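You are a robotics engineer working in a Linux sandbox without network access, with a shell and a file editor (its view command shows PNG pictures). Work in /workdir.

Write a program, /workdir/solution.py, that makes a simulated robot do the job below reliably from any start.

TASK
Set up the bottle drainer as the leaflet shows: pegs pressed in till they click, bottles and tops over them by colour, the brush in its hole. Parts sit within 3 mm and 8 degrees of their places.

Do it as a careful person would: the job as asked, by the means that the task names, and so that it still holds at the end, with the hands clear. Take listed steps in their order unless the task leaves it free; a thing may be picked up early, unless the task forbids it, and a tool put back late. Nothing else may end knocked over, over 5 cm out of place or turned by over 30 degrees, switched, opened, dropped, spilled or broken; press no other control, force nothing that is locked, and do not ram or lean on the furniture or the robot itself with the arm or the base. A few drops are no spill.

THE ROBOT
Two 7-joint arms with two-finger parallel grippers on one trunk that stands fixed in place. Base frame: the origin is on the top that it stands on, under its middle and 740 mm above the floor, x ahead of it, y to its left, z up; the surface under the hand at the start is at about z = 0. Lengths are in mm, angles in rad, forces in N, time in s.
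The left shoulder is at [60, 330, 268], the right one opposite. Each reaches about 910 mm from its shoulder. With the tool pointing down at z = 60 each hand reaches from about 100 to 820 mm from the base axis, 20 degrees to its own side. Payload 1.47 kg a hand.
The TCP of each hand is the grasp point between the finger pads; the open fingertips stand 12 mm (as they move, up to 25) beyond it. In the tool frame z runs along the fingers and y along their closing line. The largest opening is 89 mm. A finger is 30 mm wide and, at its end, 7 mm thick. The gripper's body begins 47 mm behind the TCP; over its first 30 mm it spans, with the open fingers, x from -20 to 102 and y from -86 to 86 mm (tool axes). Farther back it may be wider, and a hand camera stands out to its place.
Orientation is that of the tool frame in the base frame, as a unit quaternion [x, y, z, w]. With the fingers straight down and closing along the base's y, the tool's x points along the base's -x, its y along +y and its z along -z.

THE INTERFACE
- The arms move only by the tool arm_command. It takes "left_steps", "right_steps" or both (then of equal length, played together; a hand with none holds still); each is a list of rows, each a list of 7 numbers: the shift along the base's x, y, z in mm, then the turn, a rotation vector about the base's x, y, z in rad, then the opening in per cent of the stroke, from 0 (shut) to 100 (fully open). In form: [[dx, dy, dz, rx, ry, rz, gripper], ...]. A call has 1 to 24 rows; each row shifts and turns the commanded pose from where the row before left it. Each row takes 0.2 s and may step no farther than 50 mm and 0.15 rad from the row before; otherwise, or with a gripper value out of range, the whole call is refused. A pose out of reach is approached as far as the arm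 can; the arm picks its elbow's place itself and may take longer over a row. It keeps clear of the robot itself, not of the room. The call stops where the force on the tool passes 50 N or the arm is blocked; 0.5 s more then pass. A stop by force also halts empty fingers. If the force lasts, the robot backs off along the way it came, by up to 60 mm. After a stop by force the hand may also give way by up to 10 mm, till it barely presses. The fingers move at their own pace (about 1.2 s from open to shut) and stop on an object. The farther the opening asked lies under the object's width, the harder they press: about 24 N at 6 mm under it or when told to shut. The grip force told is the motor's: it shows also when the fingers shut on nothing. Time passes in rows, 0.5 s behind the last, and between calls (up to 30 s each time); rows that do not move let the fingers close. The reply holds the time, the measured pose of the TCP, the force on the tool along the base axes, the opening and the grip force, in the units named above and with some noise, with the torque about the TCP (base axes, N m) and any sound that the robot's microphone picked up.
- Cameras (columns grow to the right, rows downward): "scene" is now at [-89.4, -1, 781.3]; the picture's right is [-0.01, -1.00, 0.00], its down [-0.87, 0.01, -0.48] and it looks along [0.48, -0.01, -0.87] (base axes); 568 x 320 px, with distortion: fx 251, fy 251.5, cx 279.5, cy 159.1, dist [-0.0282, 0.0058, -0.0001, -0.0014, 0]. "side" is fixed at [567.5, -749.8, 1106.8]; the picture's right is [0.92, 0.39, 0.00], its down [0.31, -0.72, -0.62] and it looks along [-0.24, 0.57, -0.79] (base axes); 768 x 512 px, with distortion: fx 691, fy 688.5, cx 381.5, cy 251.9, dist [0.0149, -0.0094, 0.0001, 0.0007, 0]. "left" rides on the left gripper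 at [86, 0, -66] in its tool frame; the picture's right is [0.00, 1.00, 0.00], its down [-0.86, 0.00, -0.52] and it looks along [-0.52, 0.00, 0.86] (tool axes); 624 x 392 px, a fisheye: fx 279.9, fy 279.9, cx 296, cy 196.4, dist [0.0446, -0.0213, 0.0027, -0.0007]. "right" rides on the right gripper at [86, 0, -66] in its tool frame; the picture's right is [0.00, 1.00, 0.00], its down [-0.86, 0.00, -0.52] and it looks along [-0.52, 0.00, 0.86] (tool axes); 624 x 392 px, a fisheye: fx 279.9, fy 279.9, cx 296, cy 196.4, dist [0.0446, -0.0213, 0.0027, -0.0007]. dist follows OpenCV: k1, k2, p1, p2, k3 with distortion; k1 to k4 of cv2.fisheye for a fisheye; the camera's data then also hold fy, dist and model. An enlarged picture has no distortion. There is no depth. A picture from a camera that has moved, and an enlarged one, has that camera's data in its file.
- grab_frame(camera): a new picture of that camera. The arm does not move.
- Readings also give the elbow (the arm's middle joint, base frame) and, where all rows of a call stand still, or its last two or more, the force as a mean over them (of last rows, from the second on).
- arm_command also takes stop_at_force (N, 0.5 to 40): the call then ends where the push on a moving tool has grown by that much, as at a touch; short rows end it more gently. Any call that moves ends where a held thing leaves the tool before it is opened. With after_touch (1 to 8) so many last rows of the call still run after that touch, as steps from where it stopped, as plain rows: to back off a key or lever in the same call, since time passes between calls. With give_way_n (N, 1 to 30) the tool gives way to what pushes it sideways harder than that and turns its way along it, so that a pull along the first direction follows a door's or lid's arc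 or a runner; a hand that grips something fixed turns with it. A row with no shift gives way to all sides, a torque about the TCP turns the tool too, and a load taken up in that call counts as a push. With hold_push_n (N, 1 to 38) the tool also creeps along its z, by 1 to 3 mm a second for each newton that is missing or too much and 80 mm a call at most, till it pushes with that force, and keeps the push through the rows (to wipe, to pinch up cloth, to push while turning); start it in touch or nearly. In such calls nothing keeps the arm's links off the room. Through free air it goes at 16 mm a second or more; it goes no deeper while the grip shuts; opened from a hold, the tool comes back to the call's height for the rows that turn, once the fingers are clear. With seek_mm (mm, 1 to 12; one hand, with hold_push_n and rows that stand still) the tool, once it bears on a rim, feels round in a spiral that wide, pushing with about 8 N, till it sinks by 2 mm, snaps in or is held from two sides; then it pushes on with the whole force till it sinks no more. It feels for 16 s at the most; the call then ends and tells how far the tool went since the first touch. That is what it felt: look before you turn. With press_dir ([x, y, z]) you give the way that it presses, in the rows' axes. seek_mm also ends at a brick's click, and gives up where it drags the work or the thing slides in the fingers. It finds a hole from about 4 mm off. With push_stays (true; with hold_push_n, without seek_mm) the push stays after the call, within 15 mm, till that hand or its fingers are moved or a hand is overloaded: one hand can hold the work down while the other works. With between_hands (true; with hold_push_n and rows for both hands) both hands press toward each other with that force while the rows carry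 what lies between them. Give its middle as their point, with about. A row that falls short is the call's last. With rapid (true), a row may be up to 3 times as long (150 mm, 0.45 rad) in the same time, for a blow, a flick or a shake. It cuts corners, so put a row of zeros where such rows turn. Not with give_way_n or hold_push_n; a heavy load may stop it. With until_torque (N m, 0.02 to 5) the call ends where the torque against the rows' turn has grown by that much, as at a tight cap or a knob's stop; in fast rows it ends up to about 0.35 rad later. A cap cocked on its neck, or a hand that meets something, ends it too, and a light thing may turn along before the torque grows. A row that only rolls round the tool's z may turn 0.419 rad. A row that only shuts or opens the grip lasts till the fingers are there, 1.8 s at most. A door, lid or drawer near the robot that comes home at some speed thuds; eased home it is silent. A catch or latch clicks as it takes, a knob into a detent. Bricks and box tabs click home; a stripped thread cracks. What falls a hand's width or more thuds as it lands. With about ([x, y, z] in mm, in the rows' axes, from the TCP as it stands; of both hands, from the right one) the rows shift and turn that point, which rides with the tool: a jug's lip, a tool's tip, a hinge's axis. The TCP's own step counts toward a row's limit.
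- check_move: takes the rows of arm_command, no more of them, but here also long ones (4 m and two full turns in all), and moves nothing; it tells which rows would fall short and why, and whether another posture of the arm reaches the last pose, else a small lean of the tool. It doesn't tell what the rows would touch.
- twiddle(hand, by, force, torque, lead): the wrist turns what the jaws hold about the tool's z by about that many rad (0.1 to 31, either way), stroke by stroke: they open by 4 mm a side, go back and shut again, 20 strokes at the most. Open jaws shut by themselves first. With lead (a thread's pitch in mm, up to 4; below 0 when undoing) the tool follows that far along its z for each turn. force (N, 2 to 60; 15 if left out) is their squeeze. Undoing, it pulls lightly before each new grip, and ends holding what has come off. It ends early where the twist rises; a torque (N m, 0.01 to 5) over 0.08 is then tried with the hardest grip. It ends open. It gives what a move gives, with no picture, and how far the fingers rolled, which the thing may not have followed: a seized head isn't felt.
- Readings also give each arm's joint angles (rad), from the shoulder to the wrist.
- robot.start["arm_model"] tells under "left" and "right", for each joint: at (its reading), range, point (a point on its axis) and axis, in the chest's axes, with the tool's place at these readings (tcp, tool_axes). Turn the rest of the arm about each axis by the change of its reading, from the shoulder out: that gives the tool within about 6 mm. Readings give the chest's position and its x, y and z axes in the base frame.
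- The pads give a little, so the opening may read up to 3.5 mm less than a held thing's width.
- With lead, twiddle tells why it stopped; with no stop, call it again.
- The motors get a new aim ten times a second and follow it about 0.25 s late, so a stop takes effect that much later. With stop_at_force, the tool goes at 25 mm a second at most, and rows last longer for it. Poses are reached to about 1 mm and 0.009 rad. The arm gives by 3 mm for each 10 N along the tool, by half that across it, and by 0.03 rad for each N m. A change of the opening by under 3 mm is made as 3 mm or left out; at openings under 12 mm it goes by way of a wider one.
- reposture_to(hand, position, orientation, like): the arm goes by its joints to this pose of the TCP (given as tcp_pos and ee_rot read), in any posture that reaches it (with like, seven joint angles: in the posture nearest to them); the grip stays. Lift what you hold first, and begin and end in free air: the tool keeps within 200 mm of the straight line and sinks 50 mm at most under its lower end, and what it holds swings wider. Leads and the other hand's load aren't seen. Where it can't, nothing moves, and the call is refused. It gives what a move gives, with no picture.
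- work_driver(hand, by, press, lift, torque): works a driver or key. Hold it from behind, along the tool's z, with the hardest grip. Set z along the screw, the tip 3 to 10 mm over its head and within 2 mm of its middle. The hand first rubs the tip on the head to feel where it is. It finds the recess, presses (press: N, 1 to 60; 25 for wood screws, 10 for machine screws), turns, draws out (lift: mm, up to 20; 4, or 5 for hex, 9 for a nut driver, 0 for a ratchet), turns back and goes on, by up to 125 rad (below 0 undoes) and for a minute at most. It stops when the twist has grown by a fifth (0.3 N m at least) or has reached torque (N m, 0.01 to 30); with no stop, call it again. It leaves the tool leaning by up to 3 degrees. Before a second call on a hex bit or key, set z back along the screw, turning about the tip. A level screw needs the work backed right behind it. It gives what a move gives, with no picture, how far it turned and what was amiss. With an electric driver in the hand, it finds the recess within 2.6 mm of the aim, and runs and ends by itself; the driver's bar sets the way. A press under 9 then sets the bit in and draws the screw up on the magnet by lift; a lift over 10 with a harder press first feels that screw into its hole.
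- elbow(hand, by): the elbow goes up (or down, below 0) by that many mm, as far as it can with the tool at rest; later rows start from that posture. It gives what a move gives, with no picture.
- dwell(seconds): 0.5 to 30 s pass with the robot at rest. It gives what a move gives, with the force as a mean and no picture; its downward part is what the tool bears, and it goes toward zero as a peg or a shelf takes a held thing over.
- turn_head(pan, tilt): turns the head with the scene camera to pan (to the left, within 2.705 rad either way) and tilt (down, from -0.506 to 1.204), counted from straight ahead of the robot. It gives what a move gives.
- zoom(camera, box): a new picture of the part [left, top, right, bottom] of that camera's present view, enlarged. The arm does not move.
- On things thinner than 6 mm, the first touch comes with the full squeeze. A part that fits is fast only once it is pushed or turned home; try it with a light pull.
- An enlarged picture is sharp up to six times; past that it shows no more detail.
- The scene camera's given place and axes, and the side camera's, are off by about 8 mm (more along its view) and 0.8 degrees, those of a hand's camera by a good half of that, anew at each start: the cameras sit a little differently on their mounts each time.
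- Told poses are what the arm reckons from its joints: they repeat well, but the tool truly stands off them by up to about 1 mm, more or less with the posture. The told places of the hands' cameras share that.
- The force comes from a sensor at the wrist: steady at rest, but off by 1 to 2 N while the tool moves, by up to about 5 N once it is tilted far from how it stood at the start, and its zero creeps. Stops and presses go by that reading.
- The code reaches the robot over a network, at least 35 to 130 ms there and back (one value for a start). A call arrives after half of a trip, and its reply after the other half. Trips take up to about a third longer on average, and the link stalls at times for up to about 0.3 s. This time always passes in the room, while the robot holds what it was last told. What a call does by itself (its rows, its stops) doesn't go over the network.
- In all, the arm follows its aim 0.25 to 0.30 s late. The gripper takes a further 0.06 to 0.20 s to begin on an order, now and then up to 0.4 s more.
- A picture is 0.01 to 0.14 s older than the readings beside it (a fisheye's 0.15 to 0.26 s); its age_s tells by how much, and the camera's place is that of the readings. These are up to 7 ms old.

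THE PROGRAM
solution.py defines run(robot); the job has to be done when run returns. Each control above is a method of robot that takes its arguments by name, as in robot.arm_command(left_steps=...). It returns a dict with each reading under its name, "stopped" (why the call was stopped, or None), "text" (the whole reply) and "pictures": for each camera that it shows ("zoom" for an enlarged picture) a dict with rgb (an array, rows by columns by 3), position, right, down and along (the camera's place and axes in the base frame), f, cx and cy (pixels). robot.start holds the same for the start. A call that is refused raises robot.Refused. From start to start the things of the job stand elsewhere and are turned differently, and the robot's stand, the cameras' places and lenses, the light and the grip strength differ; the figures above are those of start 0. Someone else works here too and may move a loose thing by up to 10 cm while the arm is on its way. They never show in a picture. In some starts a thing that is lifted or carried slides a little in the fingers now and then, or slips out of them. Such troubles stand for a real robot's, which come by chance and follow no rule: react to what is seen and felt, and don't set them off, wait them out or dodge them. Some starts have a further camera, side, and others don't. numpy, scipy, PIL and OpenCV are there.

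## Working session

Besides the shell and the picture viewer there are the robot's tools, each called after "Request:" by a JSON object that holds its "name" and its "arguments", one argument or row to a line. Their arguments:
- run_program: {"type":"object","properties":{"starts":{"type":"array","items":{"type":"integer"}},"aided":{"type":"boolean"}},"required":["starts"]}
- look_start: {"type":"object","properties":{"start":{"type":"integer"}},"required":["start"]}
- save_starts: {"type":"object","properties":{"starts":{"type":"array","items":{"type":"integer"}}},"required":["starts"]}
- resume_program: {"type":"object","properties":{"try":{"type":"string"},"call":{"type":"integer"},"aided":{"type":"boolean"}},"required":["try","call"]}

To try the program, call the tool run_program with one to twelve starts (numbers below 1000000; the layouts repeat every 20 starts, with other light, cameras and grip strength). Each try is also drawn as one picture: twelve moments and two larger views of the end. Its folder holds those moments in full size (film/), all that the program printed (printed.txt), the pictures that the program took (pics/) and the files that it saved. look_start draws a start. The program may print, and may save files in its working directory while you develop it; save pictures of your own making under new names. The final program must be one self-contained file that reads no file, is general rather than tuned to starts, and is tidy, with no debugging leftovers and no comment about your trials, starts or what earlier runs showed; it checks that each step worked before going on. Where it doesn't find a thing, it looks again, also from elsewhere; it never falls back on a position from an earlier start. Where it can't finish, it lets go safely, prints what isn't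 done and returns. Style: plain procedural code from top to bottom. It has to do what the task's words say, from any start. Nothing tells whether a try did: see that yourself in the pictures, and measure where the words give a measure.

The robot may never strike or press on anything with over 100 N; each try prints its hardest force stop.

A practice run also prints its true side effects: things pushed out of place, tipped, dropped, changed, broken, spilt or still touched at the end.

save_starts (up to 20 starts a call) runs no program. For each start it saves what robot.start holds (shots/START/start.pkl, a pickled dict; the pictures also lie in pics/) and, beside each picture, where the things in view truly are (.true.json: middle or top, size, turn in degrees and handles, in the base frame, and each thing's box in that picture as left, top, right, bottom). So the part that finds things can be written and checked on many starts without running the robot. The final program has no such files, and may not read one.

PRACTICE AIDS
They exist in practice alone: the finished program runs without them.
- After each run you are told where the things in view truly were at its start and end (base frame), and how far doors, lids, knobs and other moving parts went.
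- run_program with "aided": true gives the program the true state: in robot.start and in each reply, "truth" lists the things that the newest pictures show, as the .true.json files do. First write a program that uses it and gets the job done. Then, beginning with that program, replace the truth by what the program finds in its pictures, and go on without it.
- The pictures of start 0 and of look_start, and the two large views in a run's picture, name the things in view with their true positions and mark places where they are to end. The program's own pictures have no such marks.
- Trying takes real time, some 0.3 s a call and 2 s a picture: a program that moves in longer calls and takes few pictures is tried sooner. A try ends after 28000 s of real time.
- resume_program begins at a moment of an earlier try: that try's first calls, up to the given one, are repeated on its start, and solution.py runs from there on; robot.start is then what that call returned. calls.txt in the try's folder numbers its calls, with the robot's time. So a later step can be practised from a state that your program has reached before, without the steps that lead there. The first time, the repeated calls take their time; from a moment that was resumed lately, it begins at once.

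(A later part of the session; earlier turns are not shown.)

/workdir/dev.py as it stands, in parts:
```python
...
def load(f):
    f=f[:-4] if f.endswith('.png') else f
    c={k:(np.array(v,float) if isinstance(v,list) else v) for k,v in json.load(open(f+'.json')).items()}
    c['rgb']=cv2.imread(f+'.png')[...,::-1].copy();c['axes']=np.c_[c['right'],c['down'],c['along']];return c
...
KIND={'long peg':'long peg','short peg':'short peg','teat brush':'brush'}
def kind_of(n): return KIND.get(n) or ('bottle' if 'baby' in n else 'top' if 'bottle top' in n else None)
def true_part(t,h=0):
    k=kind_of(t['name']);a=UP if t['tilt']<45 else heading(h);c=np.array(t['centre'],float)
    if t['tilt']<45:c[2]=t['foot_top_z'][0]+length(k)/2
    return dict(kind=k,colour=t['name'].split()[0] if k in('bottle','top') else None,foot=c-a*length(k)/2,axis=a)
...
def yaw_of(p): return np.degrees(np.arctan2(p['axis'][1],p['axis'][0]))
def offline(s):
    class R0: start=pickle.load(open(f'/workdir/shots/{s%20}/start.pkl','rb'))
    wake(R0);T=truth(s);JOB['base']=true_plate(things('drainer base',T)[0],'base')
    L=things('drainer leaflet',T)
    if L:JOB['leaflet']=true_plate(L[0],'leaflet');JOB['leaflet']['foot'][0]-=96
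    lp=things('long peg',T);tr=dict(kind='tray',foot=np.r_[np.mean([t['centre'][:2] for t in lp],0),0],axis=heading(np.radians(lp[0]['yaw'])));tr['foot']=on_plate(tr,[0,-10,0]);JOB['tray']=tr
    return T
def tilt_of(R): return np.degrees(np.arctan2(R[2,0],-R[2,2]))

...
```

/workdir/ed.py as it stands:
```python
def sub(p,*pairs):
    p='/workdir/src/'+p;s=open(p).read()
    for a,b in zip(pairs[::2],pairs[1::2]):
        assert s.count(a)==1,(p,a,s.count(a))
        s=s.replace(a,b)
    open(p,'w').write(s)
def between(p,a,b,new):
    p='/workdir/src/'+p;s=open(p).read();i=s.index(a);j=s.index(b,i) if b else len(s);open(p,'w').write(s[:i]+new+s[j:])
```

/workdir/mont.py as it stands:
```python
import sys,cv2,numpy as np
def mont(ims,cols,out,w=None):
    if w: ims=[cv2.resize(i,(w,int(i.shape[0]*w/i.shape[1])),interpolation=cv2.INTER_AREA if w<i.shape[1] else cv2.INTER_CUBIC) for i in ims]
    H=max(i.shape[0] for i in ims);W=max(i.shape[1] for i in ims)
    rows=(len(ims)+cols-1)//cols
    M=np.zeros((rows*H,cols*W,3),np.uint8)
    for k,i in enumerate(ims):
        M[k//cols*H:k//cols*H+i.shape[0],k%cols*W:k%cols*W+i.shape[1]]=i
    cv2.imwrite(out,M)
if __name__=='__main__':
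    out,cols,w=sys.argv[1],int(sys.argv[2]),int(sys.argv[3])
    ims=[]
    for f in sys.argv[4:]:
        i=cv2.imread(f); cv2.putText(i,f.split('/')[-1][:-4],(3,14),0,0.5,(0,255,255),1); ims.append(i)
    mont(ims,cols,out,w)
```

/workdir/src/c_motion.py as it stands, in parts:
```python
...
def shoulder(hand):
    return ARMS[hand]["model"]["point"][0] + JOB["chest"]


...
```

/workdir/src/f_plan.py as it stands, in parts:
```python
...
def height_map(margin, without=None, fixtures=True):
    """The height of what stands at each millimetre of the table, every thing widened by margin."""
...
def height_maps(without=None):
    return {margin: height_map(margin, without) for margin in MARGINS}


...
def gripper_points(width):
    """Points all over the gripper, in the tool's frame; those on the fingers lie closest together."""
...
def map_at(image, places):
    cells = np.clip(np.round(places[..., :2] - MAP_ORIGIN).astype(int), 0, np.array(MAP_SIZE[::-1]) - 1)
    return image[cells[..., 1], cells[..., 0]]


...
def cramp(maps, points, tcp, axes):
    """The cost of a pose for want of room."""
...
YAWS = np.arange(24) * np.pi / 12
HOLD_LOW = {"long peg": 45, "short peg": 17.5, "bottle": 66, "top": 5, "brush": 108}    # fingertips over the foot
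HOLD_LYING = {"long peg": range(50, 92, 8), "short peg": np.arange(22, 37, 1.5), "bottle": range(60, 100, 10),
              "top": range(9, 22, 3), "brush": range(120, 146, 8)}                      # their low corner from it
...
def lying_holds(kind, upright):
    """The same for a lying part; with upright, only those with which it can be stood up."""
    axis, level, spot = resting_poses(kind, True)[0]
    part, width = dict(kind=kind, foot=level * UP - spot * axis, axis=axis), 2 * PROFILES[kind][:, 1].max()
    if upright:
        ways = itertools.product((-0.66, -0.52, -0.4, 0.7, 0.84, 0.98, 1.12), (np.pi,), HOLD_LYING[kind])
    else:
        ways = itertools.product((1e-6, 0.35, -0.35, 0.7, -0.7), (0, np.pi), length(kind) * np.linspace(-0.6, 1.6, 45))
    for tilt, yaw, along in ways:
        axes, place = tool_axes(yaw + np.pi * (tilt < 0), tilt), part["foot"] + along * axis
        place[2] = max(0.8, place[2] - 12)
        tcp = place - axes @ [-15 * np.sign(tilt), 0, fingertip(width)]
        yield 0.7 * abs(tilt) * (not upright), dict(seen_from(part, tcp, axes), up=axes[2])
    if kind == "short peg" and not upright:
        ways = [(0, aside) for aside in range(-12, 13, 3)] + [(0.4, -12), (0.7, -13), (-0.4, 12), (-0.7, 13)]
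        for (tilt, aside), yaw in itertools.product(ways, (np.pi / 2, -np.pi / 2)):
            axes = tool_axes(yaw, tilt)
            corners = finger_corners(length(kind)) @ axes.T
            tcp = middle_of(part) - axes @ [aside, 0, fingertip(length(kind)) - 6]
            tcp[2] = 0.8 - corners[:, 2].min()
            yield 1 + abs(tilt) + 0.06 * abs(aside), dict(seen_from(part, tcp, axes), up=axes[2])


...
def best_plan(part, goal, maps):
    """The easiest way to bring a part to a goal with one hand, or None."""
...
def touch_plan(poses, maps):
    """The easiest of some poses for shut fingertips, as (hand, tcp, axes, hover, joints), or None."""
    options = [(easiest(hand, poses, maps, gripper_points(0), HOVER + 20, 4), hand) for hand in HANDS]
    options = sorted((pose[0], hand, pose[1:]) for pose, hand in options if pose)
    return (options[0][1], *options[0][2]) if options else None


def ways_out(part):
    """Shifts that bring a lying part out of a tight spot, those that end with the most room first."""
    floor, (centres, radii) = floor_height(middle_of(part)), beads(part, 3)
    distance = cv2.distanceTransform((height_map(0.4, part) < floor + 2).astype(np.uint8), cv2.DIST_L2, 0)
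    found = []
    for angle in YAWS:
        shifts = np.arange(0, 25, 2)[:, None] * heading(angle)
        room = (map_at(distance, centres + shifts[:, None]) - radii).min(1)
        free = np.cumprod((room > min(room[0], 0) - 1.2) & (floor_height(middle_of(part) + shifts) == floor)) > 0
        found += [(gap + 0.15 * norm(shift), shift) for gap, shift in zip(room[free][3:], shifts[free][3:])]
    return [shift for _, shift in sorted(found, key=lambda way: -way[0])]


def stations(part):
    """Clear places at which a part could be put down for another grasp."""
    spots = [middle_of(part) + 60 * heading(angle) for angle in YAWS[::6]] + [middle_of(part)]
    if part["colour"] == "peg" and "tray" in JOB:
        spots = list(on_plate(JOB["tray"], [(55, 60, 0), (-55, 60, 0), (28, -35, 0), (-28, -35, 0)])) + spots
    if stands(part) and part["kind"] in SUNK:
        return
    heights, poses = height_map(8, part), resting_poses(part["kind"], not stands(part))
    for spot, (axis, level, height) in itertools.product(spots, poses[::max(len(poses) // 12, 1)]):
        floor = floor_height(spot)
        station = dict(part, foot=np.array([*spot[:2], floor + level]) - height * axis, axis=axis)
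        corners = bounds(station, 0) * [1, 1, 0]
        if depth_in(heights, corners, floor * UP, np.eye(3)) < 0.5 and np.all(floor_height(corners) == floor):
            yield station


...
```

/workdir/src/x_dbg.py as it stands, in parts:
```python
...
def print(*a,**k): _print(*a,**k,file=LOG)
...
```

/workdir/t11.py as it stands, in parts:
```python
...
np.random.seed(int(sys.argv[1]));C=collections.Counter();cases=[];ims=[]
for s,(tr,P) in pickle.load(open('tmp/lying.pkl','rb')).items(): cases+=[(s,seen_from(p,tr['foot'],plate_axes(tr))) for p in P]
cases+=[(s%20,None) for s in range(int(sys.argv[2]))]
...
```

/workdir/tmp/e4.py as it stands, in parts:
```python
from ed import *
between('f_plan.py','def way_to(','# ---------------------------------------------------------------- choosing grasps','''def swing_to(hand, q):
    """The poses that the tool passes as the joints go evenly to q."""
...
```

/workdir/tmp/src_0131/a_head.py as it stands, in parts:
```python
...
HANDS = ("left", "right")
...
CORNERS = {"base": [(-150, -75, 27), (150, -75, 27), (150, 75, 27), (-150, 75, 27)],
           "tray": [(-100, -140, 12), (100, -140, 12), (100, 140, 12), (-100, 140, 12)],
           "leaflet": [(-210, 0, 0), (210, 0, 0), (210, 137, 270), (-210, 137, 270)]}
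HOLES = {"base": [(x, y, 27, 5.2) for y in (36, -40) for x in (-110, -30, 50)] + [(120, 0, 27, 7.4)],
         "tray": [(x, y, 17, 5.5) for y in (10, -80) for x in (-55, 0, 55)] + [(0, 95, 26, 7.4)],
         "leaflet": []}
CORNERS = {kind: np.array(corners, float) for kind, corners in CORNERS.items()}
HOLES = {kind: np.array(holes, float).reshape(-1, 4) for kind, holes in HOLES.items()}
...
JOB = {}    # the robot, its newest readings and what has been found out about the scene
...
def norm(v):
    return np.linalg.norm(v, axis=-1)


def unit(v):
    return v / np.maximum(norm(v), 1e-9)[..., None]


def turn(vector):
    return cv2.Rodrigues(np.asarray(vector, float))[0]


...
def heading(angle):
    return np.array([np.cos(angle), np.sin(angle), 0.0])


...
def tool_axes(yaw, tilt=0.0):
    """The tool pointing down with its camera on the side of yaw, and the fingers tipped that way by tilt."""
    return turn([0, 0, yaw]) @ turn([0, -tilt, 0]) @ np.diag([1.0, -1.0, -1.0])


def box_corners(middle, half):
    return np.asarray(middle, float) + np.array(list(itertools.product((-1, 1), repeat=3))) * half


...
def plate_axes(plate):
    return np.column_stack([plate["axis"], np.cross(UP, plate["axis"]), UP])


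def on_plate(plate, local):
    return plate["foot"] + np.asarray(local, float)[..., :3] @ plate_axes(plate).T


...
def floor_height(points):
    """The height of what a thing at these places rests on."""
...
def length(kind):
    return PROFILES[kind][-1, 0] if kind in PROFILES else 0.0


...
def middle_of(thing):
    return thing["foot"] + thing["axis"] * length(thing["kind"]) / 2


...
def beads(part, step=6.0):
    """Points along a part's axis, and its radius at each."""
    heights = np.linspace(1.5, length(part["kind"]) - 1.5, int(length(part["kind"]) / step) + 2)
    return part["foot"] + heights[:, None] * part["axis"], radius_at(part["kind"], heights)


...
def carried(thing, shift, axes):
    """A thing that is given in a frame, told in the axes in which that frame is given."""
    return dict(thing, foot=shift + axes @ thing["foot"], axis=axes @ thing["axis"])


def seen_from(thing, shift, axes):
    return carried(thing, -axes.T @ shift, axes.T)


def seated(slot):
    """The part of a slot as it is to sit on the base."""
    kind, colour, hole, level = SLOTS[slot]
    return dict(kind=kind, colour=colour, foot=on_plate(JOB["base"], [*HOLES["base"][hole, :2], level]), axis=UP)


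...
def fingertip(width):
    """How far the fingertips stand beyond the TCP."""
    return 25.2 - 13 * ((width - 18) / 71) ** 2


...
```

```bash
cd /workdir
cat ed.py; cat > tmp/e.py <<'E'
from ed import *
between('f_plan.py','def ways_out(part):','def stations(part):','''def pushers(part):
    """Poses of the shut fingertips on all sides of a lying part, and the direction in which each would push."""
    tip = box_corners([0, 0, fingertip(0)], [15, 7, 0])
    shapes = [(0, 0, 4), (0, 0, 9.3), (0, -0.25, 4), (0, -0.25, 9.3), (0, 0.25, 2), (0.7, 0, 2), (-0.7, 0, 2)]
    found = []
    for yaw, (tilt, lean, level) in itertools.product(YAWS, shapes):
        axes, way = turn(lean * heading(yaw)) @ tool_axes(yaw, tilt), heading(yaw + np.pi / 2)
        tcp = middle_of(part) - fingertip(0) * axes[:, 2] - (length(part["kind"]) / 2 + 16) * way
        tcp[2] = floor_height(middle_of(part)) + level - (tip @ axes[2]).min()
        found += [(tcp + aside * heading(yaw), axes, way) for aside in np.linspace(-0.7, 0.7, 13) * length(part["kind"])]
    return [np.array(column) for column in zip(*found)]


def pushes(part):
    """Pushes that bring a lying part out of a tight spot, as (tcp, axes, shift), those that gain most room first.

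    All are played through at once: the part gives way to the fingertips and to what stands about.
    """
    free = height_map(0.4, part) < floor_height(middle_of(part)) + 2
    room = cv2.GaussianBlur(cv2.distanceTransform(free.astype(np.uint8), cv2.DIST_L2, 0), (0, 0), 1)
    outward, heights = np.dstack([*np.gradient(room)[::-1], 0 * room]), height_map(2, part)
    (tcps, axes, ways), (centres, radii), size = pushers(part), beads(part, 5), length(part["kind"])
    low, high = np.array([-15, -7, fingertip(0) - 15]), np.array([15, 7, fingertip(0)])
    tips = gripper_points(0)[gripper_points(0)[:, 2] > fingertip(0) - 12][::7] @ axes.transpose(0, 2, 1)
    every, centres = np.arange(len(tcps)), np.tile(centres, (len(tcps), 1, 1))
    gone, stuck, gains, shifts = np.zeros((4, len(tcps)))
    for _ in range(int(size / 3) + 32):
        tcps = tcps + 1.5 * ways
        for finger in (True, False) * 3:
            local = (centres - tcps[:, None]) @ axes
            apart = (local - np.clip(local, low, high)) @ axes.transpose(0, 2, 1)
            depths = radii - (norm(apart) if finger else map_at(room, centres))
            bead, arms = depths.argmax(1), centres - centres.mean(1, keepdims=True)
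            normal = unit((apart if finger else map_at(outward, centres))[every, bead] * [1, 1, 0])
            lever = np.cross(arms[every, bead], normal) / (0.3 * size) ** 2
            amount = np.maximum(depths.max(1), 0) / (1 + (0.3 * size * lever[:, 2]) ** 2)
            centres = centres + amount[:, None, None] * (normal[:, None] + np.cross(lever[:, None], arms))
        gone += 1.5 * ((gone > 0) | ((norm(apart) - radii).min(1) < 4.5))
        blocked = (map_at(heights, tips + tcps[:, None]) > tips[..., 2] + tcps[:, 2:]).any(1)
        stuck += (gone > 0) & (blocked | (amount > 0.4))
        gain = np.minimum(map_at(room, centres) - radii, 12) @ radii ** 3 / np.sum(radii ** 3) - 0.08 * gone
        better = (stuck == 0) & (gone > 9) & (gain > gains)
        gains[better], shifts[better] = gain[better], gone[better]
    starts = tcps - (gone - 1.5)[:, None] * ways
    return [(starts[i], axes[i], shifts[i] * ways[i]) for i in np.argsort(-gains)[:200] if gains[i] > 0]


def push_plan(part):
    """The best push that a hand has room for, as (shift, hand, tcp, axes, hover, joints), or None."""
    maps, without = height_maps(), height_maps(part)
    for tcp, axes, shift in pushes(part):
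        poses = [(tcp, spin) for spin in (axes, axes * [-1, -1, 1])
                 if cramp(without, gripper_points(0), tcp + shift, spin) < np.inf]
        plan = touch_plan(poses, maps)
        if plan:
            return shift, *plan
    return None


''')
sub('f_plan.py','''        ways = itertools.product((-0.66, -0.52, -0.4, 0.7, 0.84, 0.98, 1.12), (np.pi,), HOLD_LYING[kind])
    else:
        ways = itertools.product((1e-6, 0.35, -0.35, 0.7, -0.7), (0, np.pi), length(kind) * np.linspace(-0.6, 1.6, 45))
    for tilt, yaw, along in ways:
        axes, place = tool_axes(yaw + np.pi * (tilt < 0), tilt), part["foot"] + along * axis
        place[2] = max(0.8, place[2] - 12)
        tcp = place - axes @ [-15 * np.sign(tilt), 0, fingertip(width)]
        yield 0.7 * abs(tilt) * (not upright), dict(seen_from(part, tcp, axes), up=axes[2])
''','''        ways = itertools.product((-0.66, -0.52, -0.4, 0.7, 0.84, 0.98, 1.12), (np.pi,), HOLD_LYING[kind], (0,))
    else:
        ways = itertools.product((1e-6, 0.35, -0.35, 0.7, -0.7), (0, np.pi), length(kind) * np.linspace(-0.6, 1.6, 45),
                                 (0, 3))
    for tilt, yaw, along, shallow in ways:
        axes, place = tool_axes(yaw + np.pi * (tilt < 0), tilt), part["foot"] + along * axis
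        place[2] = max(0.8, place[2] - 12) + shallow
        tcp = place - axes @ [-15 * np.sign(tilt), 0, fingertip(width)]
        yield 0.7 * abs(tilt) * (not upright) + 0.2 * shallow, dict(seen_from(part, tcp, axes), up=axes[2])
''')
E
./py tmp/e.py
cat > t13.py <<'E'
from dev import *
import time,collections
src=open('src/f_plan.py').read();src=src[src.index('def pushes'):src.index('def push_plan')]
exec(src.replace("        gains[better], shifts","        END[better]=centres[better]\n        gains[better], shifts").replace("    gone, stuck,","    END=centres.copy()\n    gone, stuck,").replace("    return [(starts","    JOB['END']={tuple(starts[i])+tuple(axes[i].ravel()):(END[i],gains[i]) for i in every}\n    return [(starts"))
np.random.seed(int(sys.argv[1]));C=collections.Counter();cases=[];ims=[]
if sys.argv[1]=='0':
  for s,(tr,P) in pickle.load(open('tmp/lying.pkl','rb')).items(): cases+=[(s,seen_from(p,tr['foot'],plate_axes(tr))) for p in P]
cases+=[(s%20,None) for s in range(int(sys.argv[2]))]
def how(p):
    M=height_maps(p);pl=best_plan(p,seated(4),M);k='direct'
    if not pl:pl=best_plan(p,p,M);k='relay' if pl else 'none'
    return k,pl and '%s t%d span%d open%d room%.1f c%.1f'%(pl['hand'],tilt_of(pl['pick'][1]),pl['held']['span'],pl['held']['open'],cramp(M,gripper_points(pl['held']['open']),*pl['pick'][:2]),pl['cost'])
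for s,q in cases:
    T=offline(s);JOB['loose']=[true_part(t) for t in T if kind_of(t['name']) in('brush','bottle','top')];JOB['filled']=[0,1,2,3];real=q is not None
    while q is None:
        a=heading(np.random.rand()*6.28);m=np.array([np.random.choice([-55,0]),-80,10.9])+np.random.uniform(18,52)*heading(np.random.rand()*6.28);q=dict(kind='short peg',colour='peg',foot=m-20*a,axis=a);c,r=beads(q,1)
        if min((norm(c[:,None,:2]-HOLES['tray'][:,:2])-r[:,None]-11.2).min(),(np.array([96,136])-abs(c[:,:2])-r[:,None]).min())<0:q=None
    q['foot'][2]=10.9;p=carried(q,JOB['tray']['foot'],plate_axes(JOB['tray']))
    JOB['loose'].append(p);t0=time.time();k,txt=how(p);C[k]+=1;ex=''
    if k=='none' or 'room3' in txt and k=='relay':
        t1=time.time();pp=push_plan(p);ex='NOPUSH'
        if pp:
            shift,hand,tcp,axes=pp[:4];E,g=JOB['END'].get(tuple(tcp)+tuple(axes.ravel())) or JOB['END'][tuple(tcp)+tuple((axes*[-1,-1,1]).ravel())]
            a=unit(E[-1]-E[0]);p2=dict(p,axis=a,foot=E.mean(0)-20*a);t1=time.time()-t1;JOB['loose'][-1]=p2;k2,t2=how(p2);ex='push %s %.0fmm gain %.1f %.1fs -> %s %s'%(hand,norm(shift),g,t1,k2,t2);C['push->'+k2]+=1
            tr=JOB['tray'];im=np.full((420,560,3),255,np.uint8);px=lambda P:np.round((((P-tr['foot'])@plate_axes(tr))[...,:2]*[4,-4]+[420,-120])).astype(np.int32)
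            cv2.polylines(im,[px(on_plate(tr,CORNERS['tray']*[.96,.972,1]))],True,(0,0,0),2)
            for h in HOLES['tray']:cv2.circle(im,px(on_plate(tr,h)).tolist(),45,(90,90,90),-1)
            for pt,col in((p,(0,120,255)),(p2,(0,160,0))):
                for c,r in zip(*beads(pt,3)):cv2.circle(im,px(c).tolist(),int(4*r),col,1)
            G=gripper_points(0)@axes.T+tcp;G=G[G[:,2]<17]
            for sh,col in((0,(255,0,0)),(1,(255,180,120))):cv2.polylines(im,[cv2.convexHull(px(G+sh*shift))],True,col,2)
            cv2.putText(im,'%d z%.0f %s'%(s,G[:,2].min(),k2),(200,30),0,1,(0,0,255),2);ims.append(im)
    if real and k!='direct' or ex:print(s,k,middle_of(q)[:2].round(),round(yaw_of(q)),txt,ex,'%.1fs'%(time.time()-t0),flush=True)
print(C);mont(ims,4,'tmp/m%s.png'%sys.argv[1],350)
E
nproc; (timeout 550 ./py t13.py 0 0 > tmp/o0 2>&1 & timeout 550 ./py t13.py 1 60 > tmp/o1 2>&1; wait); cat tmp/o0 tmp/o1
```

```text
def sub(p,*pairs):
    p='/workdir/src/'+p;s=open(p).read()
    for a,b in zip(pairs[::2],pairs[1::2]):
        assert s.count(a)==1,(p,a,s.count(a))
        s=s.replace(a,b)
    open(p,'w').write(s)
def between(p,a,b,new):
    p='/workdir/src/'+p;s=open(p).read();i=s.index(a);j=s.index(b,i) if b else len(s);open(p,'w').write(s[:i]+new+s[j:])
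2
Traceback (most recent call last):
  File "/workdir/t13.py", line 23, in <module>
    shift,hand,tcp,axes=pp[:4];E,g=JOB['END'].get(tuple(tcp)+tuple(axes.ravel())) or JOB['END'][tuple(tcp)+tuple((axes*[-1,-1,1]).ravel())]
                                   ~~~^^^^^^^
KeyError: 'END'
Traceback (most recent call last):
  File "/workdir/t13.py", line 23, in <module>
    shift,hand,tcp,axes=pp[:4];E,g=JOB['END'].get(tuple(tcp)+tuple(axes.ravel())) or JOB['END'][tuple(tcp)+tuple((axes*[-1,-1,1]).ravel())]
                                   ~~~^^^^^^^
KeyError: 'END'
```

```bash
cd /workdir && sed -i 's/^from dev import \*/from dev import *\nimport dev/; s/    return \[(starts"))$/    return [(starts"),dev.__dict__)/' t13.py && (timeout 550 ./py t13.py 0 0 > tmp/o0 2>&1 & timeout 550 ./py t13.py 1 60 > tmp/o1 2>&1; wait); cat tmp/o0 tmp/o1
```

```text
1 none [-27. -83.] -135 None push left 24mm gain 8.5 1.3s -> relay left t-20 span13 open18 room0.7 c2.6 7.2s
3 relay [  17. -117.] -132 left t40 span10 open19 room0.7 c3.6  6.1s
9 relay [-87. -97.] 91 left t-40 span40 open45 room0.7 c5.3  0.8s
13 relay [ -79. -106.] -108 left t-40 span13 open16 room1.5 c6.8  0.8s
15 relay [-87. -43.] -88 left t-40 span40 open45 room0.7 c5.2  0.8s
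19 relay [-36. -74.] 81 left t-22 span40 open49 room0.7 c4.8  5.6s
0 none [-81. -95.] -113 None push left 15mm gain 8.0 1.4s -> relay left t-19 span13 open18 room1.5 c4.0 3.2s
0 none [ -28. -125.] 13 None push left 15mm gain 10.8 1.3s -> direct left t-37 span13 open18 room0.7 c1.5 2.8s
Counter({'direct': 7, 'relay': 5, 'none': 3, 'push->relay': 2, 'push->direct': 1})
17 none [ -12. -128.] -177 None push left 18mm gain 10.6 1.4s -> direct left t-37 span13 open18 room1.5 c2.6 3.2s
8 none [-33. -87.] -142 None push left 34mm gain 9.2 1.3s -> direct left t-37 span13 open18 room3.0 c3.9 2.6s
Counter({'relay': 32, 'direct': 26, 'none': 2, 'push->direct': 2})
```

```bash
cd /workdir && python3 -c "
import cv2,numpy as np
cv2.imwrite('tmp/m.png',np.vstack([cv2.imread('tmp/m0.png'),cv2.imread('tmp/m1.png')]))"
```

```text
(no output)
```

View /workdir/tmp/m.png

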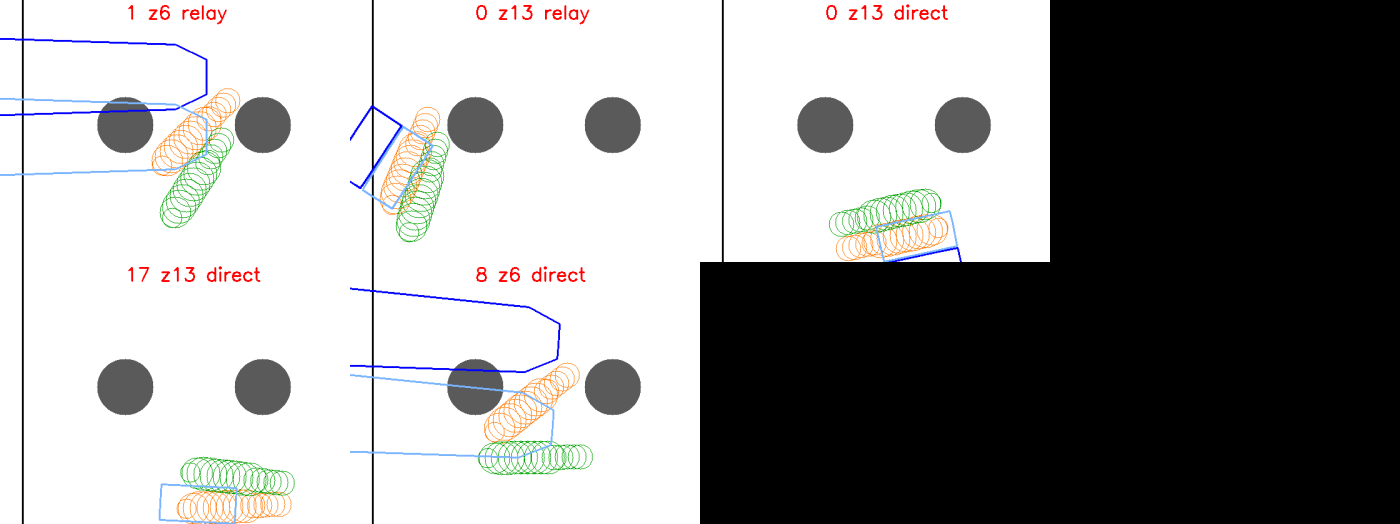

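```bash
cd /workdir && for s in 25 33 21; do echo == $s; grep -E " feel .*CLICK" runs/023_start$s/log.txt | cut -c1-260; done; grep -v "stops so far" runs/023_start25/log.txt | grep -E "PLAN bl|RAISED|verdict|REFUSED" | cut -c1-260 | head -30
```

```text
== 25
  185 #101 feel 17.3:-0,-0,0 15.5:-0,-0,0 14.2:-0,-0,0 12.4:0,-0,0 11.4:-1,-1,2 10.5:1,1,3 10.2:-1,-1,5 9.6:0,1,8 7.4:-1,-0,5 7.0:0,-1,7 6.0:-0,-0,10 5.7:-1,1,14 5.4:-1,0,16 4.8:-1,1,19 1.0:1,-1,13 dxy [-0.3  0.1] CLICK
  322 #219 feel 16.2:-0,-0,-0 15.4:-0,-0,0 13.2:-0,-0,0 11.9:-0,0,0 11.4:0,1,2 9.6:0,2,1 8.6:-0,-1,3 8.0:-1,-1,6 7.2:0,2,6 4.9:-1,-0,5 4.6:-3,-0,9 4.0:-1,-1,9 3.7:-0,1,12 3.0:-2,1,16 2.7:-1,-0,17 -0.3:1,-1,14 dxy [0.4 1.5] CLICK
  387 #271 feel 16.8:-0,-0,0 15.6:-0,0,0 13.4:-1,-1,1 12.3:0,-0,0 10.8:-0,2,3 10.6:-0,-2,3 8.5:-0,-1,3 7.2:-0,-0,4 6.7:-2,-1,6 5.8:0,1,8 5.3:-1,-0,9 3.3:-1,0,9 1.7:-0,-1,8 dxy [ 0.  -0.3] CLICK
  453 #322 feel 17.4:-0,0,0 16.7:-0,-0,0 14.4:-0,-0,0 13.3:-0,0,0 12.0:-0,0,1 10.7:-1,0,3 9.6:-1,1,4 8.2:-1,-0,3 7.0:-1,0,4 6.0:-0,0,6 5.5:-2,0,8 4.4:0,2,9 2.6:-1,-0,9 1.4:-1,-0,9 dxy [0.2 0.1] CLICK
  518 #374 feel 15.8:-0,-0,1 15.0:-0,-0,0 13.6:-0,-0,0 11.7:-0,0,1 11.0:0,0,2 9.8:-1,1,4 8.2:-3,-2,5 7.2:1,2,5 6.4:-1,0,7 6.0:-2,0,10 5.2:-1,0,11 3.9:-1,2,12 2.8:-1,-1,12 1.0:-2,0,13 dxy [-0.1 -0.4] CLICK
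  623 #459 feel 12.4:-0,-0,0 10.3:0,-0,0 9.2:0,-0,0 7.4:0,-0,1 7.3:-0,-0,3 6.6:-0,-0,5 6.0:0,-0,7 5.8:-0,-0,8 5.3:-0,-1,11 5.2:-2,0,13 5.0:-2,-0,16 5.0:-0,2,19 3.7:-1,-1,19 3.6:-2,1,23 0.0:-0,0,1 dxy [-0.1 -0.7] CLICK
== 33
  349 #192 feel 16.6:0,0,0 14.7:0,0,0 13.5:0,0,0 11.2:0,1,1 10.7:-1,1,2 10.3:-1,0,3 9.3:1,0,3 8.9:-0,0,7 7.0:0,0,4 6.2:-1,2,7 5.7:-1,2,9 5.5:0,1,10 5.2:0,1,12 4.5:-0,2,14 4.3:0,0,15 4.0:0,2,17 0.2:1,-1,13 dxy [-0.2  0.3] CLICK
  419 #251 feel 15.1:0,0,0 14.1:0,-0,0 12.6:0,0,0 11.5:1,0,0 9.7:0,1,1 9.3:-1,-0,3 8.5:-0,1,5 7.0:0,-1,3 6.5:-0,-1,4 6.1:-0,-0,6 5.2:-1,1,8 4.4:0,2,8 4.2:-1,2,11 3.9:-0,-0,12 0.9:1,-0,9 dxy [-0.2 -0.2] CLICK
  497 #312 feel 17.0:-0,0,-0 14.9:-0,0,0 13.8:-0,-0,-0 12.6:-0,0,-0 11.4:-1,0,2 10.7:-1,-0,3 9.8:-2,1,5 9.4:-2,-1,7 7.6:-0,0,4 6.7:-2,0,8 6.3:0,-0,8 6.1:-1,0,11 5.2:-2,-0,14 5.0:-2,0,15 4.8:-1,-0,17 4.3:-0,-0,18 2.2:-0,0,18 1.1:1,-1,18 -1.7:1,2,14 dxy [0.8 0.2
  623 #414 feel 12.4:0,0,0 10.0:0,0,1 9.2:1,0,1 7.3:0,0,0 5.8:0,-0,0 4.7:0,-0,1 4.6:1,1,3 4.6:0,0,5 4.5:-0,1,6 4.4:0,1,9 4.3:0,1,11 4.2:0,0,13 4.1:0,1,15 3.9:-0,1,17 3.8:-0,0,18 3.6:-0,0,20 3.2:0,1,21 3.1:-1,3,25 0.0:1,0,1 dxy [-1.4 -1. ] CLICK
  721 #483 feel 12.7:0,0,-1 11.4:0,0,-0 9.7:0,0,-1 8.5:0,0,-1 6.8:0,0,-0 6.0:0,-0,2 5.9:-0,1,4 5.7:0,0,7 5.5:-0,0,8 4.9:0,0,13 4.7:-1,-1,16 4.5:-1,-2,19 3.4:-2,2,20 3.3:-0,-1,22 -0.5:-1,-0,17 dxy [1. 0.] CLICK
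== 21
  173 #99 feel 16.6:-0,0,-0 15.1:-1,0,-1 13.9:0,0,-1 12.7:-0,-0,0 10.8:0,-1,-0 9.8:-0,0,2 9.4:-1,0,4 8.5:-2,1,6 6.7:-0,-0,4 6.4:-1,1,6 6.0:-1,-0,7 5.4:-1,2,10 4.8:-2,1,13 4.7:0,-1,12 4.2:-1,1,15 1.2:1,0,12 dxy [-0.5  0.1] CLICK
  244 #154 feel 16.0:-0,-0,-0 14.8:-0,0,-0 13.4:-0,0,-0 11.5:-1,-0,0 10.9:-1,-0,1 9.9:-0,0,2 8.0:0,1,3 7.4:1,-0,3 6.3:-1,-1,4 5.4:-1,2,8 5.3:-0,0,8 4.6:-2,1,10 4.2:-1,1,12 1.4:2,-2,8 dxy [-0.8 -0.4] CLICK
  305 #199 feel 16.9:-0,-0,0 15.1:0,0,-0 13.8:0,-0,0 11.9:-1,-0,1 10.7:2,1,2 9.7:0,-1,2 9.0:-1,0,4 6.9:-0,1,4 6.3:-1,-0,6 5.8:-1,0,8 5.2:-2,1,10 5.0:0,0,9 4.4:0,0,10 1.0:0,-0,9 dxy [ 0.4 -0.4] CLICK
  375 #254 feel 16.3:-0,0,0 14.9:0,0,-0 13.5:0,0,0 12.2:-0,-1,0 10.9:-0,-0,1 9.9:-1,0,4 9.6:-2,-1,6 8.7:-1,0,8 6.9:0,0,6 6.4:1,1,8 5.5:-2,-0,12 5.1:-1,0,14 4.5:-3,0,18 4.3:-1,-1,17 3.4:-1,-0,20 1.8:-0,0,21 -0.9:2,-1,14 -3.1:-1,-2,16 dxy [ 0.2 -0.5] CLICK
  444 #307 feel 16.3:0,-0,0 15.3:0,-0,-0 13.8:0,-0,-0 11.8:0,-0,-0 11.1:0,0,1 10.0:-0,1,4 9.4:-1,1,5 9.0:0,-0,6 7.2:-0,0,5 6.3:-1,1,8 5.8:-1,1,11 5.6:-0,0,12 4.8:-0,-0,13 4.4:-2,2,18 4.0:-0,2,19 1.7:1,-1,15 0.0:-0,-0,16 dxy [-0.1 -0.1] CLICK
  748 #496 feel 12.0:-0,-0,0 10.7:-0,-0,0 8.6:-0,-0,0 7.6:-0,-0,0 6.5:-0,0,1 6.2:-1,0,5 5.8:-1,-0,7 5.4:-0,-0,8 4.8:-1,0,11 4.5:-1,0,14 4.4:-3,2,19 3.1:-1,-0,17 0.5:-1,0,14 dxy [ 0.3 -1.4] CLICK
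  752 #550 PLAN bl bottle m[  32.2 -195.7   53.1] a[ -0.  -0. 100.] s0.93 left cost 1.4 w61 pick ([  32.2 -195.8   93. ],yaw150/t-29) place ([327.7 205.3 119.9],yaw-30/t-29) 
  752 #551 verdict left hand would fall short: row 16 (row 16: the arm would meet the other arm; short by 156.0 mm and 0.0 rad; another posture of the arm reaches the last pose)
  754 #554 REFUSED reposture_to was refused: it found no way there; nothing moved
  754 #554 reposture (left,[  67.2 -135.2  288.3],yaw150/t-29,[ 1.7 -0.2  0.1  2.2 -0.5  1.  -1.7]) RAISED reposture_to was refused: it found no way there; nothing moved
  754 #555 verdict left hand would fall short: row 11, 12, 13, 14, 15, 16 (row 11: the arm would meet the other arm; short by 11.0 mm and 0.035 rad; no clear posture reaches the last pose from here)
  754 #556 verdict left hand would fall short: row 1 (row 1: the arm would meet the other arm; short by 180.0 mm and 0.524 rad; no clear posture reaches the last pose from here)
  754 #557 verdict left hand would fall short: row 13, 14, 15, 16, 17 (row 13: the arm would meet the other arm; short by 41.0 mm and 0.14 rad; another posture of the arm reaches the last pose)
  754 #558 verdict left hand would fall short: row 1, 2 (row 1: the arm would meet the other arm; short by 100.0 mm and 0.332 rad; another posture of the arm reaches the last pose)
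  756 #560 REFUSED reposture_to was refused: it found no way there; nothing moved
  756 #560 reposture (left,[  32.2 -195.8  288.3],yaw150/t-29,[ 1.7  0.   0.1  1.9 -0.5  1.1 -1.6]) RAISED reposture_to was refused: it found no way there; nothing moved
  756 #560 close_look (bl bottle m[  32.2 -195.7   53.1] a[ -0.  -0. 100.] s0.93,left,[  32.2 -195.8   93. ],yaw150/t-29,[  32.2 -195.8  159.8],[ 1.7  0.2  0.1  2.1 -0.7  0.8 -1.4]) RAISED the left hand does not get over that place
  756 #560 take (bl bottle m[  32.2 -195.7   53.1] a[ -0.  -0. 100.] s0.93,{}) RAISED the left hand does not get over that place
  757 #561 PLAN bl bottle m[  32.2 -195.7   53.1] a[ -0.  -0. 100.] s0.93 left cost 1.5 w61 pick ([  32.1 -195.8   93. ],yaw-135/t29) place ([327.7 205.3 119.9],yaw15/t29) 
  757 #562 verdict left hand would fall short: row 14, 15, 16 (row 14: the arm would meet the other arm; short by 10.0 mm and 0.017 rad; another posture of the arm reaches the last pose)
  759 #565 REFUSED reposture_to was refused: it found no way there; nothing moved
  759 #565 reposture (left,[ -17.4 -146.3  288.3],yaw-135/t29,[ 1.7 -0.2 -0.1  2.3  0.4  0.8 -1. ]) RAISED reposture_to was refused: it found no way there; nothing moved
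  759 #566 verdict left hand would fall short: row 13, 14, 15, 16 (row 13: the arm would meet the other arm; short by 15.0 mm and 0.017 rad; no clear posture reaches the last pose from here)
  759 #567 verdict left hand would fall short: row 1 (row 1: the arm would meet the other arm; short by 117.0 mm and 0.122 rad; no clear posture reaches the last pose from here)
  759 #568 verdict left hand would fall short: row 12, 13, 14, 15, 16, 17 (row 12: the arm would meet the other arm; short by 6.0 mm and 0.017 rad; another posture of the arm reaches the last pose)
  759 #569 verdict left hand would fall short: row 1, 2 (row 1: the arm would meet the other arm; short by 81.0 mm and 0.105 rad; another posture of the arm reaches the last pose)
  760 #571 REFUSED reposture_to was refused: it found no way there; nothing moved
  760 #571 reposture (left,[  32.1 -195.8  288.3],yaw-135/t29,[ 1.6 -0.1 -0.1  2.1  0.5  0.9 -1.1]) RAISED reposture_to was refused: it found no way there; nothing moved
  760 #571 close_look (bl bottle m[  32.2 -195.7   53.1] a[ -0.  -0. 100.] s0.93,left,[  32.1 -195.8   93. ],yaw-135/t29,[  32.1 -195.8  159.8],[ 1.6  0.1 -0.1  2.2  0.7  0.6 -1.4]) RAISED the left hand does not get over that place
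  760 #571 take (bl bottle m[  32.2 -195.7   53.1] a[ -0.  -0. 100.] s0.93,{}) RAISED the left hand does not get over that place
  761 #572 PLAN bl bottle m[  32.2 -195.7   53.1] a[ -0.  -0. 100.] s0.93 left cost 1.5 w61 pick ([  32.1 -195.8   93. ],yaw45/t-29) place ([327.7 205.3 119.9],yaw-30/t-29) 
  761 #573 verdict left hand would fall short: row 14, 15, 16 (row 14: the arm would meet the other arm; short by 9.0 mm and 0.157 rad; another posture of the arm reaches the last pose)
  761 #574 verdict left hand would fall short: row 1 (row 1: joint 1, 7 at its end (1 is at the shoulder); short by 20.0 mm and 0.157 rad; another posture of the arm reaches the last pose)
  763 #576 REFUSED reposture_to was refused: it found no way there; nothing moved
  763 #576 reposture (left,[ -17.4 -146.3  288.3],yaw45/t-29,[ 1.7 -0.2 -0.1  2.3  0.4  0.8  2.1]) RAISED reposture_to was refused: it found no way there; nothing moved
  763 #577 verdict left hand would fall short: row 13, 14, 15, 16 (row 13: the arm would meet the other arm; short by 4.0 mm and 0.052 rad; no clear posture reaches the last pose from here)
```

```bash
cd /workdir && grep -v "stops so far" runs/023_start25/log.txt | grep -E "PLAN bl b|PLAN pi t|shut|install \(.*(8|9)\)" | cut -c1-200 ; grep -v "stops so far" runs/023_start25/log.txt | awk '/PLAN bl b/{n++} n==6' | head -14 | cut -c1-200;  cat > tmp/a.py <<'E'
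from dev import *
for s in range(20):
    T=offline(s);o=[]
    for t in T:
        if kind_of(t['name']):
            c=np.array(t['centre']);d=min(norm((c-shoulder(h))[:2]) for h in HANDS)
            if d<175: o.append('%s (%.0f,%.0f) d%.0f'%(t['name'].replace('baby ','').replace('bottle top','top'),*c[:2],d))
    print(s,*o,sep=' | ')
E
./py tmp/a.py
```

```text
  752 #550 PLAN bl bottle m[  32.2 -195.7   53.1] a[ -0.  -0. 100.] s0.93 left cost 1.4 w61 pick ([  32.2 -195.8   93. ],yaw150/t-29) place ([327.7 205.3 119.9],yaw-30/t-29) 
  757 #561 PLAN bl bottle m[  32.2 -195.7   53.1] a[ -0.  -0. 100.] s0.93 left cost 1.5 w61 pick ([  32.1 -195.8   93. ],yaw-135/t29) place ([327.7 205.3 119.9],yaw15/t29) 
  761 #572 PLAN bl bottle m[  32.2 -195.7   53.1] a[ -0.  -0. 100.] s0.93 left cost 1.5 w61 pick ([  32.1 -195.8   93. ],yaw45/t-29) place ([327.7 205.3 119.9],yaw-30/t-29) 
  766 #583 PLAN bl bottle m[  32.2 -195.7   53.1] a[ -0.  -0. 100.] s0.93 left cost 1.5 w61 pick ([  32.2 -195.8   93. ],yaw-30/t29) place ([327.7 205.3 119.9],yaw15/t29) 
  769 #592 PLAN bl bottle m[  32.2 -195.7   53.1] a[ -0.  -0. 100.] s0.93 left cost 1.9 w61 pick ([  34.5 -191.8   92.8],yaw-120/t43) place ([332.2 206.4 119.6],yaw-165/t43) 
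  774 #603 PLAN bl bottle m[  32.2 -195.7   53.1] a[ -0.  -0. 100.] s0.93 right cost 1.9 w61 pick ([  32.3 -196.    91.6],yaw120/t-14) place ([328.  205.3 118.4],yaw-165/t-14) 
  855 #657 install (right,8) -> True
  855 #657 PLAN pi top m[ 384.7 -112.4   29.7] a[  0.   0. 100.] s0.88 left cost 1.7 w54 pick ([ 384.8 -112.4   35.5],yaw-165/t-14) place ([154.  169.9  58.5],yaw-75/t-14) 
  882 #674 grip (left,pi top m[ 385.5 -113.    29.7] a[ -0.  -0. 100.] s0.91,[ 385.5 -113.    35.5],yaw-165/t-14, top m[1.5 0.  5.7] a[-25.   0. -97.] s0.00) RAISED the fingers did not shut on the top
  882 #674 take (pi top m[ 384.7 -112.4   29.7] a[  0.   0. 100.] s0.88,{}) RAISED the fingers did not shut on the top
pink top: the fingers did not shut on the top
  900 #685 PLAN pi top m[ 332.9 -155.9   29.6] a[  0.   0. 100.] s0.90 right cost 1.6 w54 pick ([ 332.6 -155.5   36.8],yaw-45/t29) place ([153.9 169.4  59.8],yaw75/t29) 
  981 #739 install (right,9) -> True
  774 #603 PLAN bl bottle m[  32.2 -195.7   53.1] a[ -0.  -0. 100.] s0.93 right cost 1.9 w61 pick ([  32.3 -196.    91.6],yaw120/t-14) place ([328.  205.3 118.4],yaw-165/t-14) 
  778 #605 reposture (left,[150. 540. 380.],yaw-109/t0,[-0.1 -1.  -0.5  2.2 -0.4  1.9 -2.4]) -> None
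  787 #609 photo 60 right
  791 #612 photo 61 right
  791 #612 close_look (bl bottle m[  32.2 -195.7   53.1] a[ -0.  -0. 100.] s0.93,right,[  32.3 -196.    91.6],yaw120/t-14,[  32.3 -196.   158.2],[ 2.9 -1.5 -0.8  2.9 -0.7  1.9  0.6]) -> bl bottle m[  
  802 #620 descend (right,[  31.9 -195.6   91.4],yaw120/t-14) -> True
  804 #621 grip (right,bl bottle m[  31.8 -195.3   53. ] a[  0.  -0. 100.] s0.92,[  31.9 -195.6   91.4],yaw120/t-14, bottle m[ 9.8  0.  37.2] a[-25.   0. -97.] s0.00) -> None
  807 #623 take (bl bottle m[  32.2 -195.7   53.1] a[ -0.  -0. 100.] s0.93,{}) -> True
  814 #627 photo 62 right
        base m[270.3 182.    0. ] a[ 97. -24.   0.] s0.96
  814 #628 photo 63 right
  816 #629 held bottle foot [22.7 -0.  88.5] -> [17.2 -0.1 89. ] dax [ 5.4 -0.  -1.3] s0.82  TRUE d[-1.2 -0.1  0.1] tilt4 z[144.0, 254.0]
  824 #632 descend (right,[326.6 205.  121.6],yaw-165/t-11,[17.2 -0.1 89. ]) -> True
  833 #643 feel 3.6:-0,-0,0 1.9:-0,0,0 -0.1:-0,-0,1 -1.2:-1,0,0 -1.9:-0,-0,2 -1.9:-0,-1,4 dxy [0.3 0.1] 
0 | green top (214,-265) d167 | short peg (225,310) d166
1 | blue bottle (225,-321) d165
2 | green top (119,-233) d113 | blue bottle (182,-343) d123 | short peg (210,330) d150 | short peg (210,275) d160
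3 | blue bottle (101,-231) d107 | short peg (223,363) d166
4 | blue bottle (175,-296) d120 | short peg (212,330) d152 | short peg (215,275) d164
5 | blue bottle (32,-196) d137 | short peg (208,416) d171 | short peg (211,361) d154
6 | blue bottle (177,-359) d120
7 | blue bottle (157,-194) d167 | short peg (225,349) d166
8 | short peg (219,356) d161
9 | green top (116,-246) d101 | blue bottle (195,-315) d136 | short peg (186,412) d150 | short peg (223,274) d172
10 | green top (136,-173) d174
11
12 | blue bottle (181,-386) d134
13
14 | blue bottle (125,-226) d123 | short peg (223,370) d168
15
16 | green top (124,-172) d171 | blue bottle (177,-257) d138
17 | blue bottle (163,-209) d159
18 | blue bottle (227,-288) d172
19 | green top (58,-226) d104 | blue bottle (206,-333) d146 | short peg (216,380) d164 | short peg (181,319) d121 | short peg (207,290) d152
```

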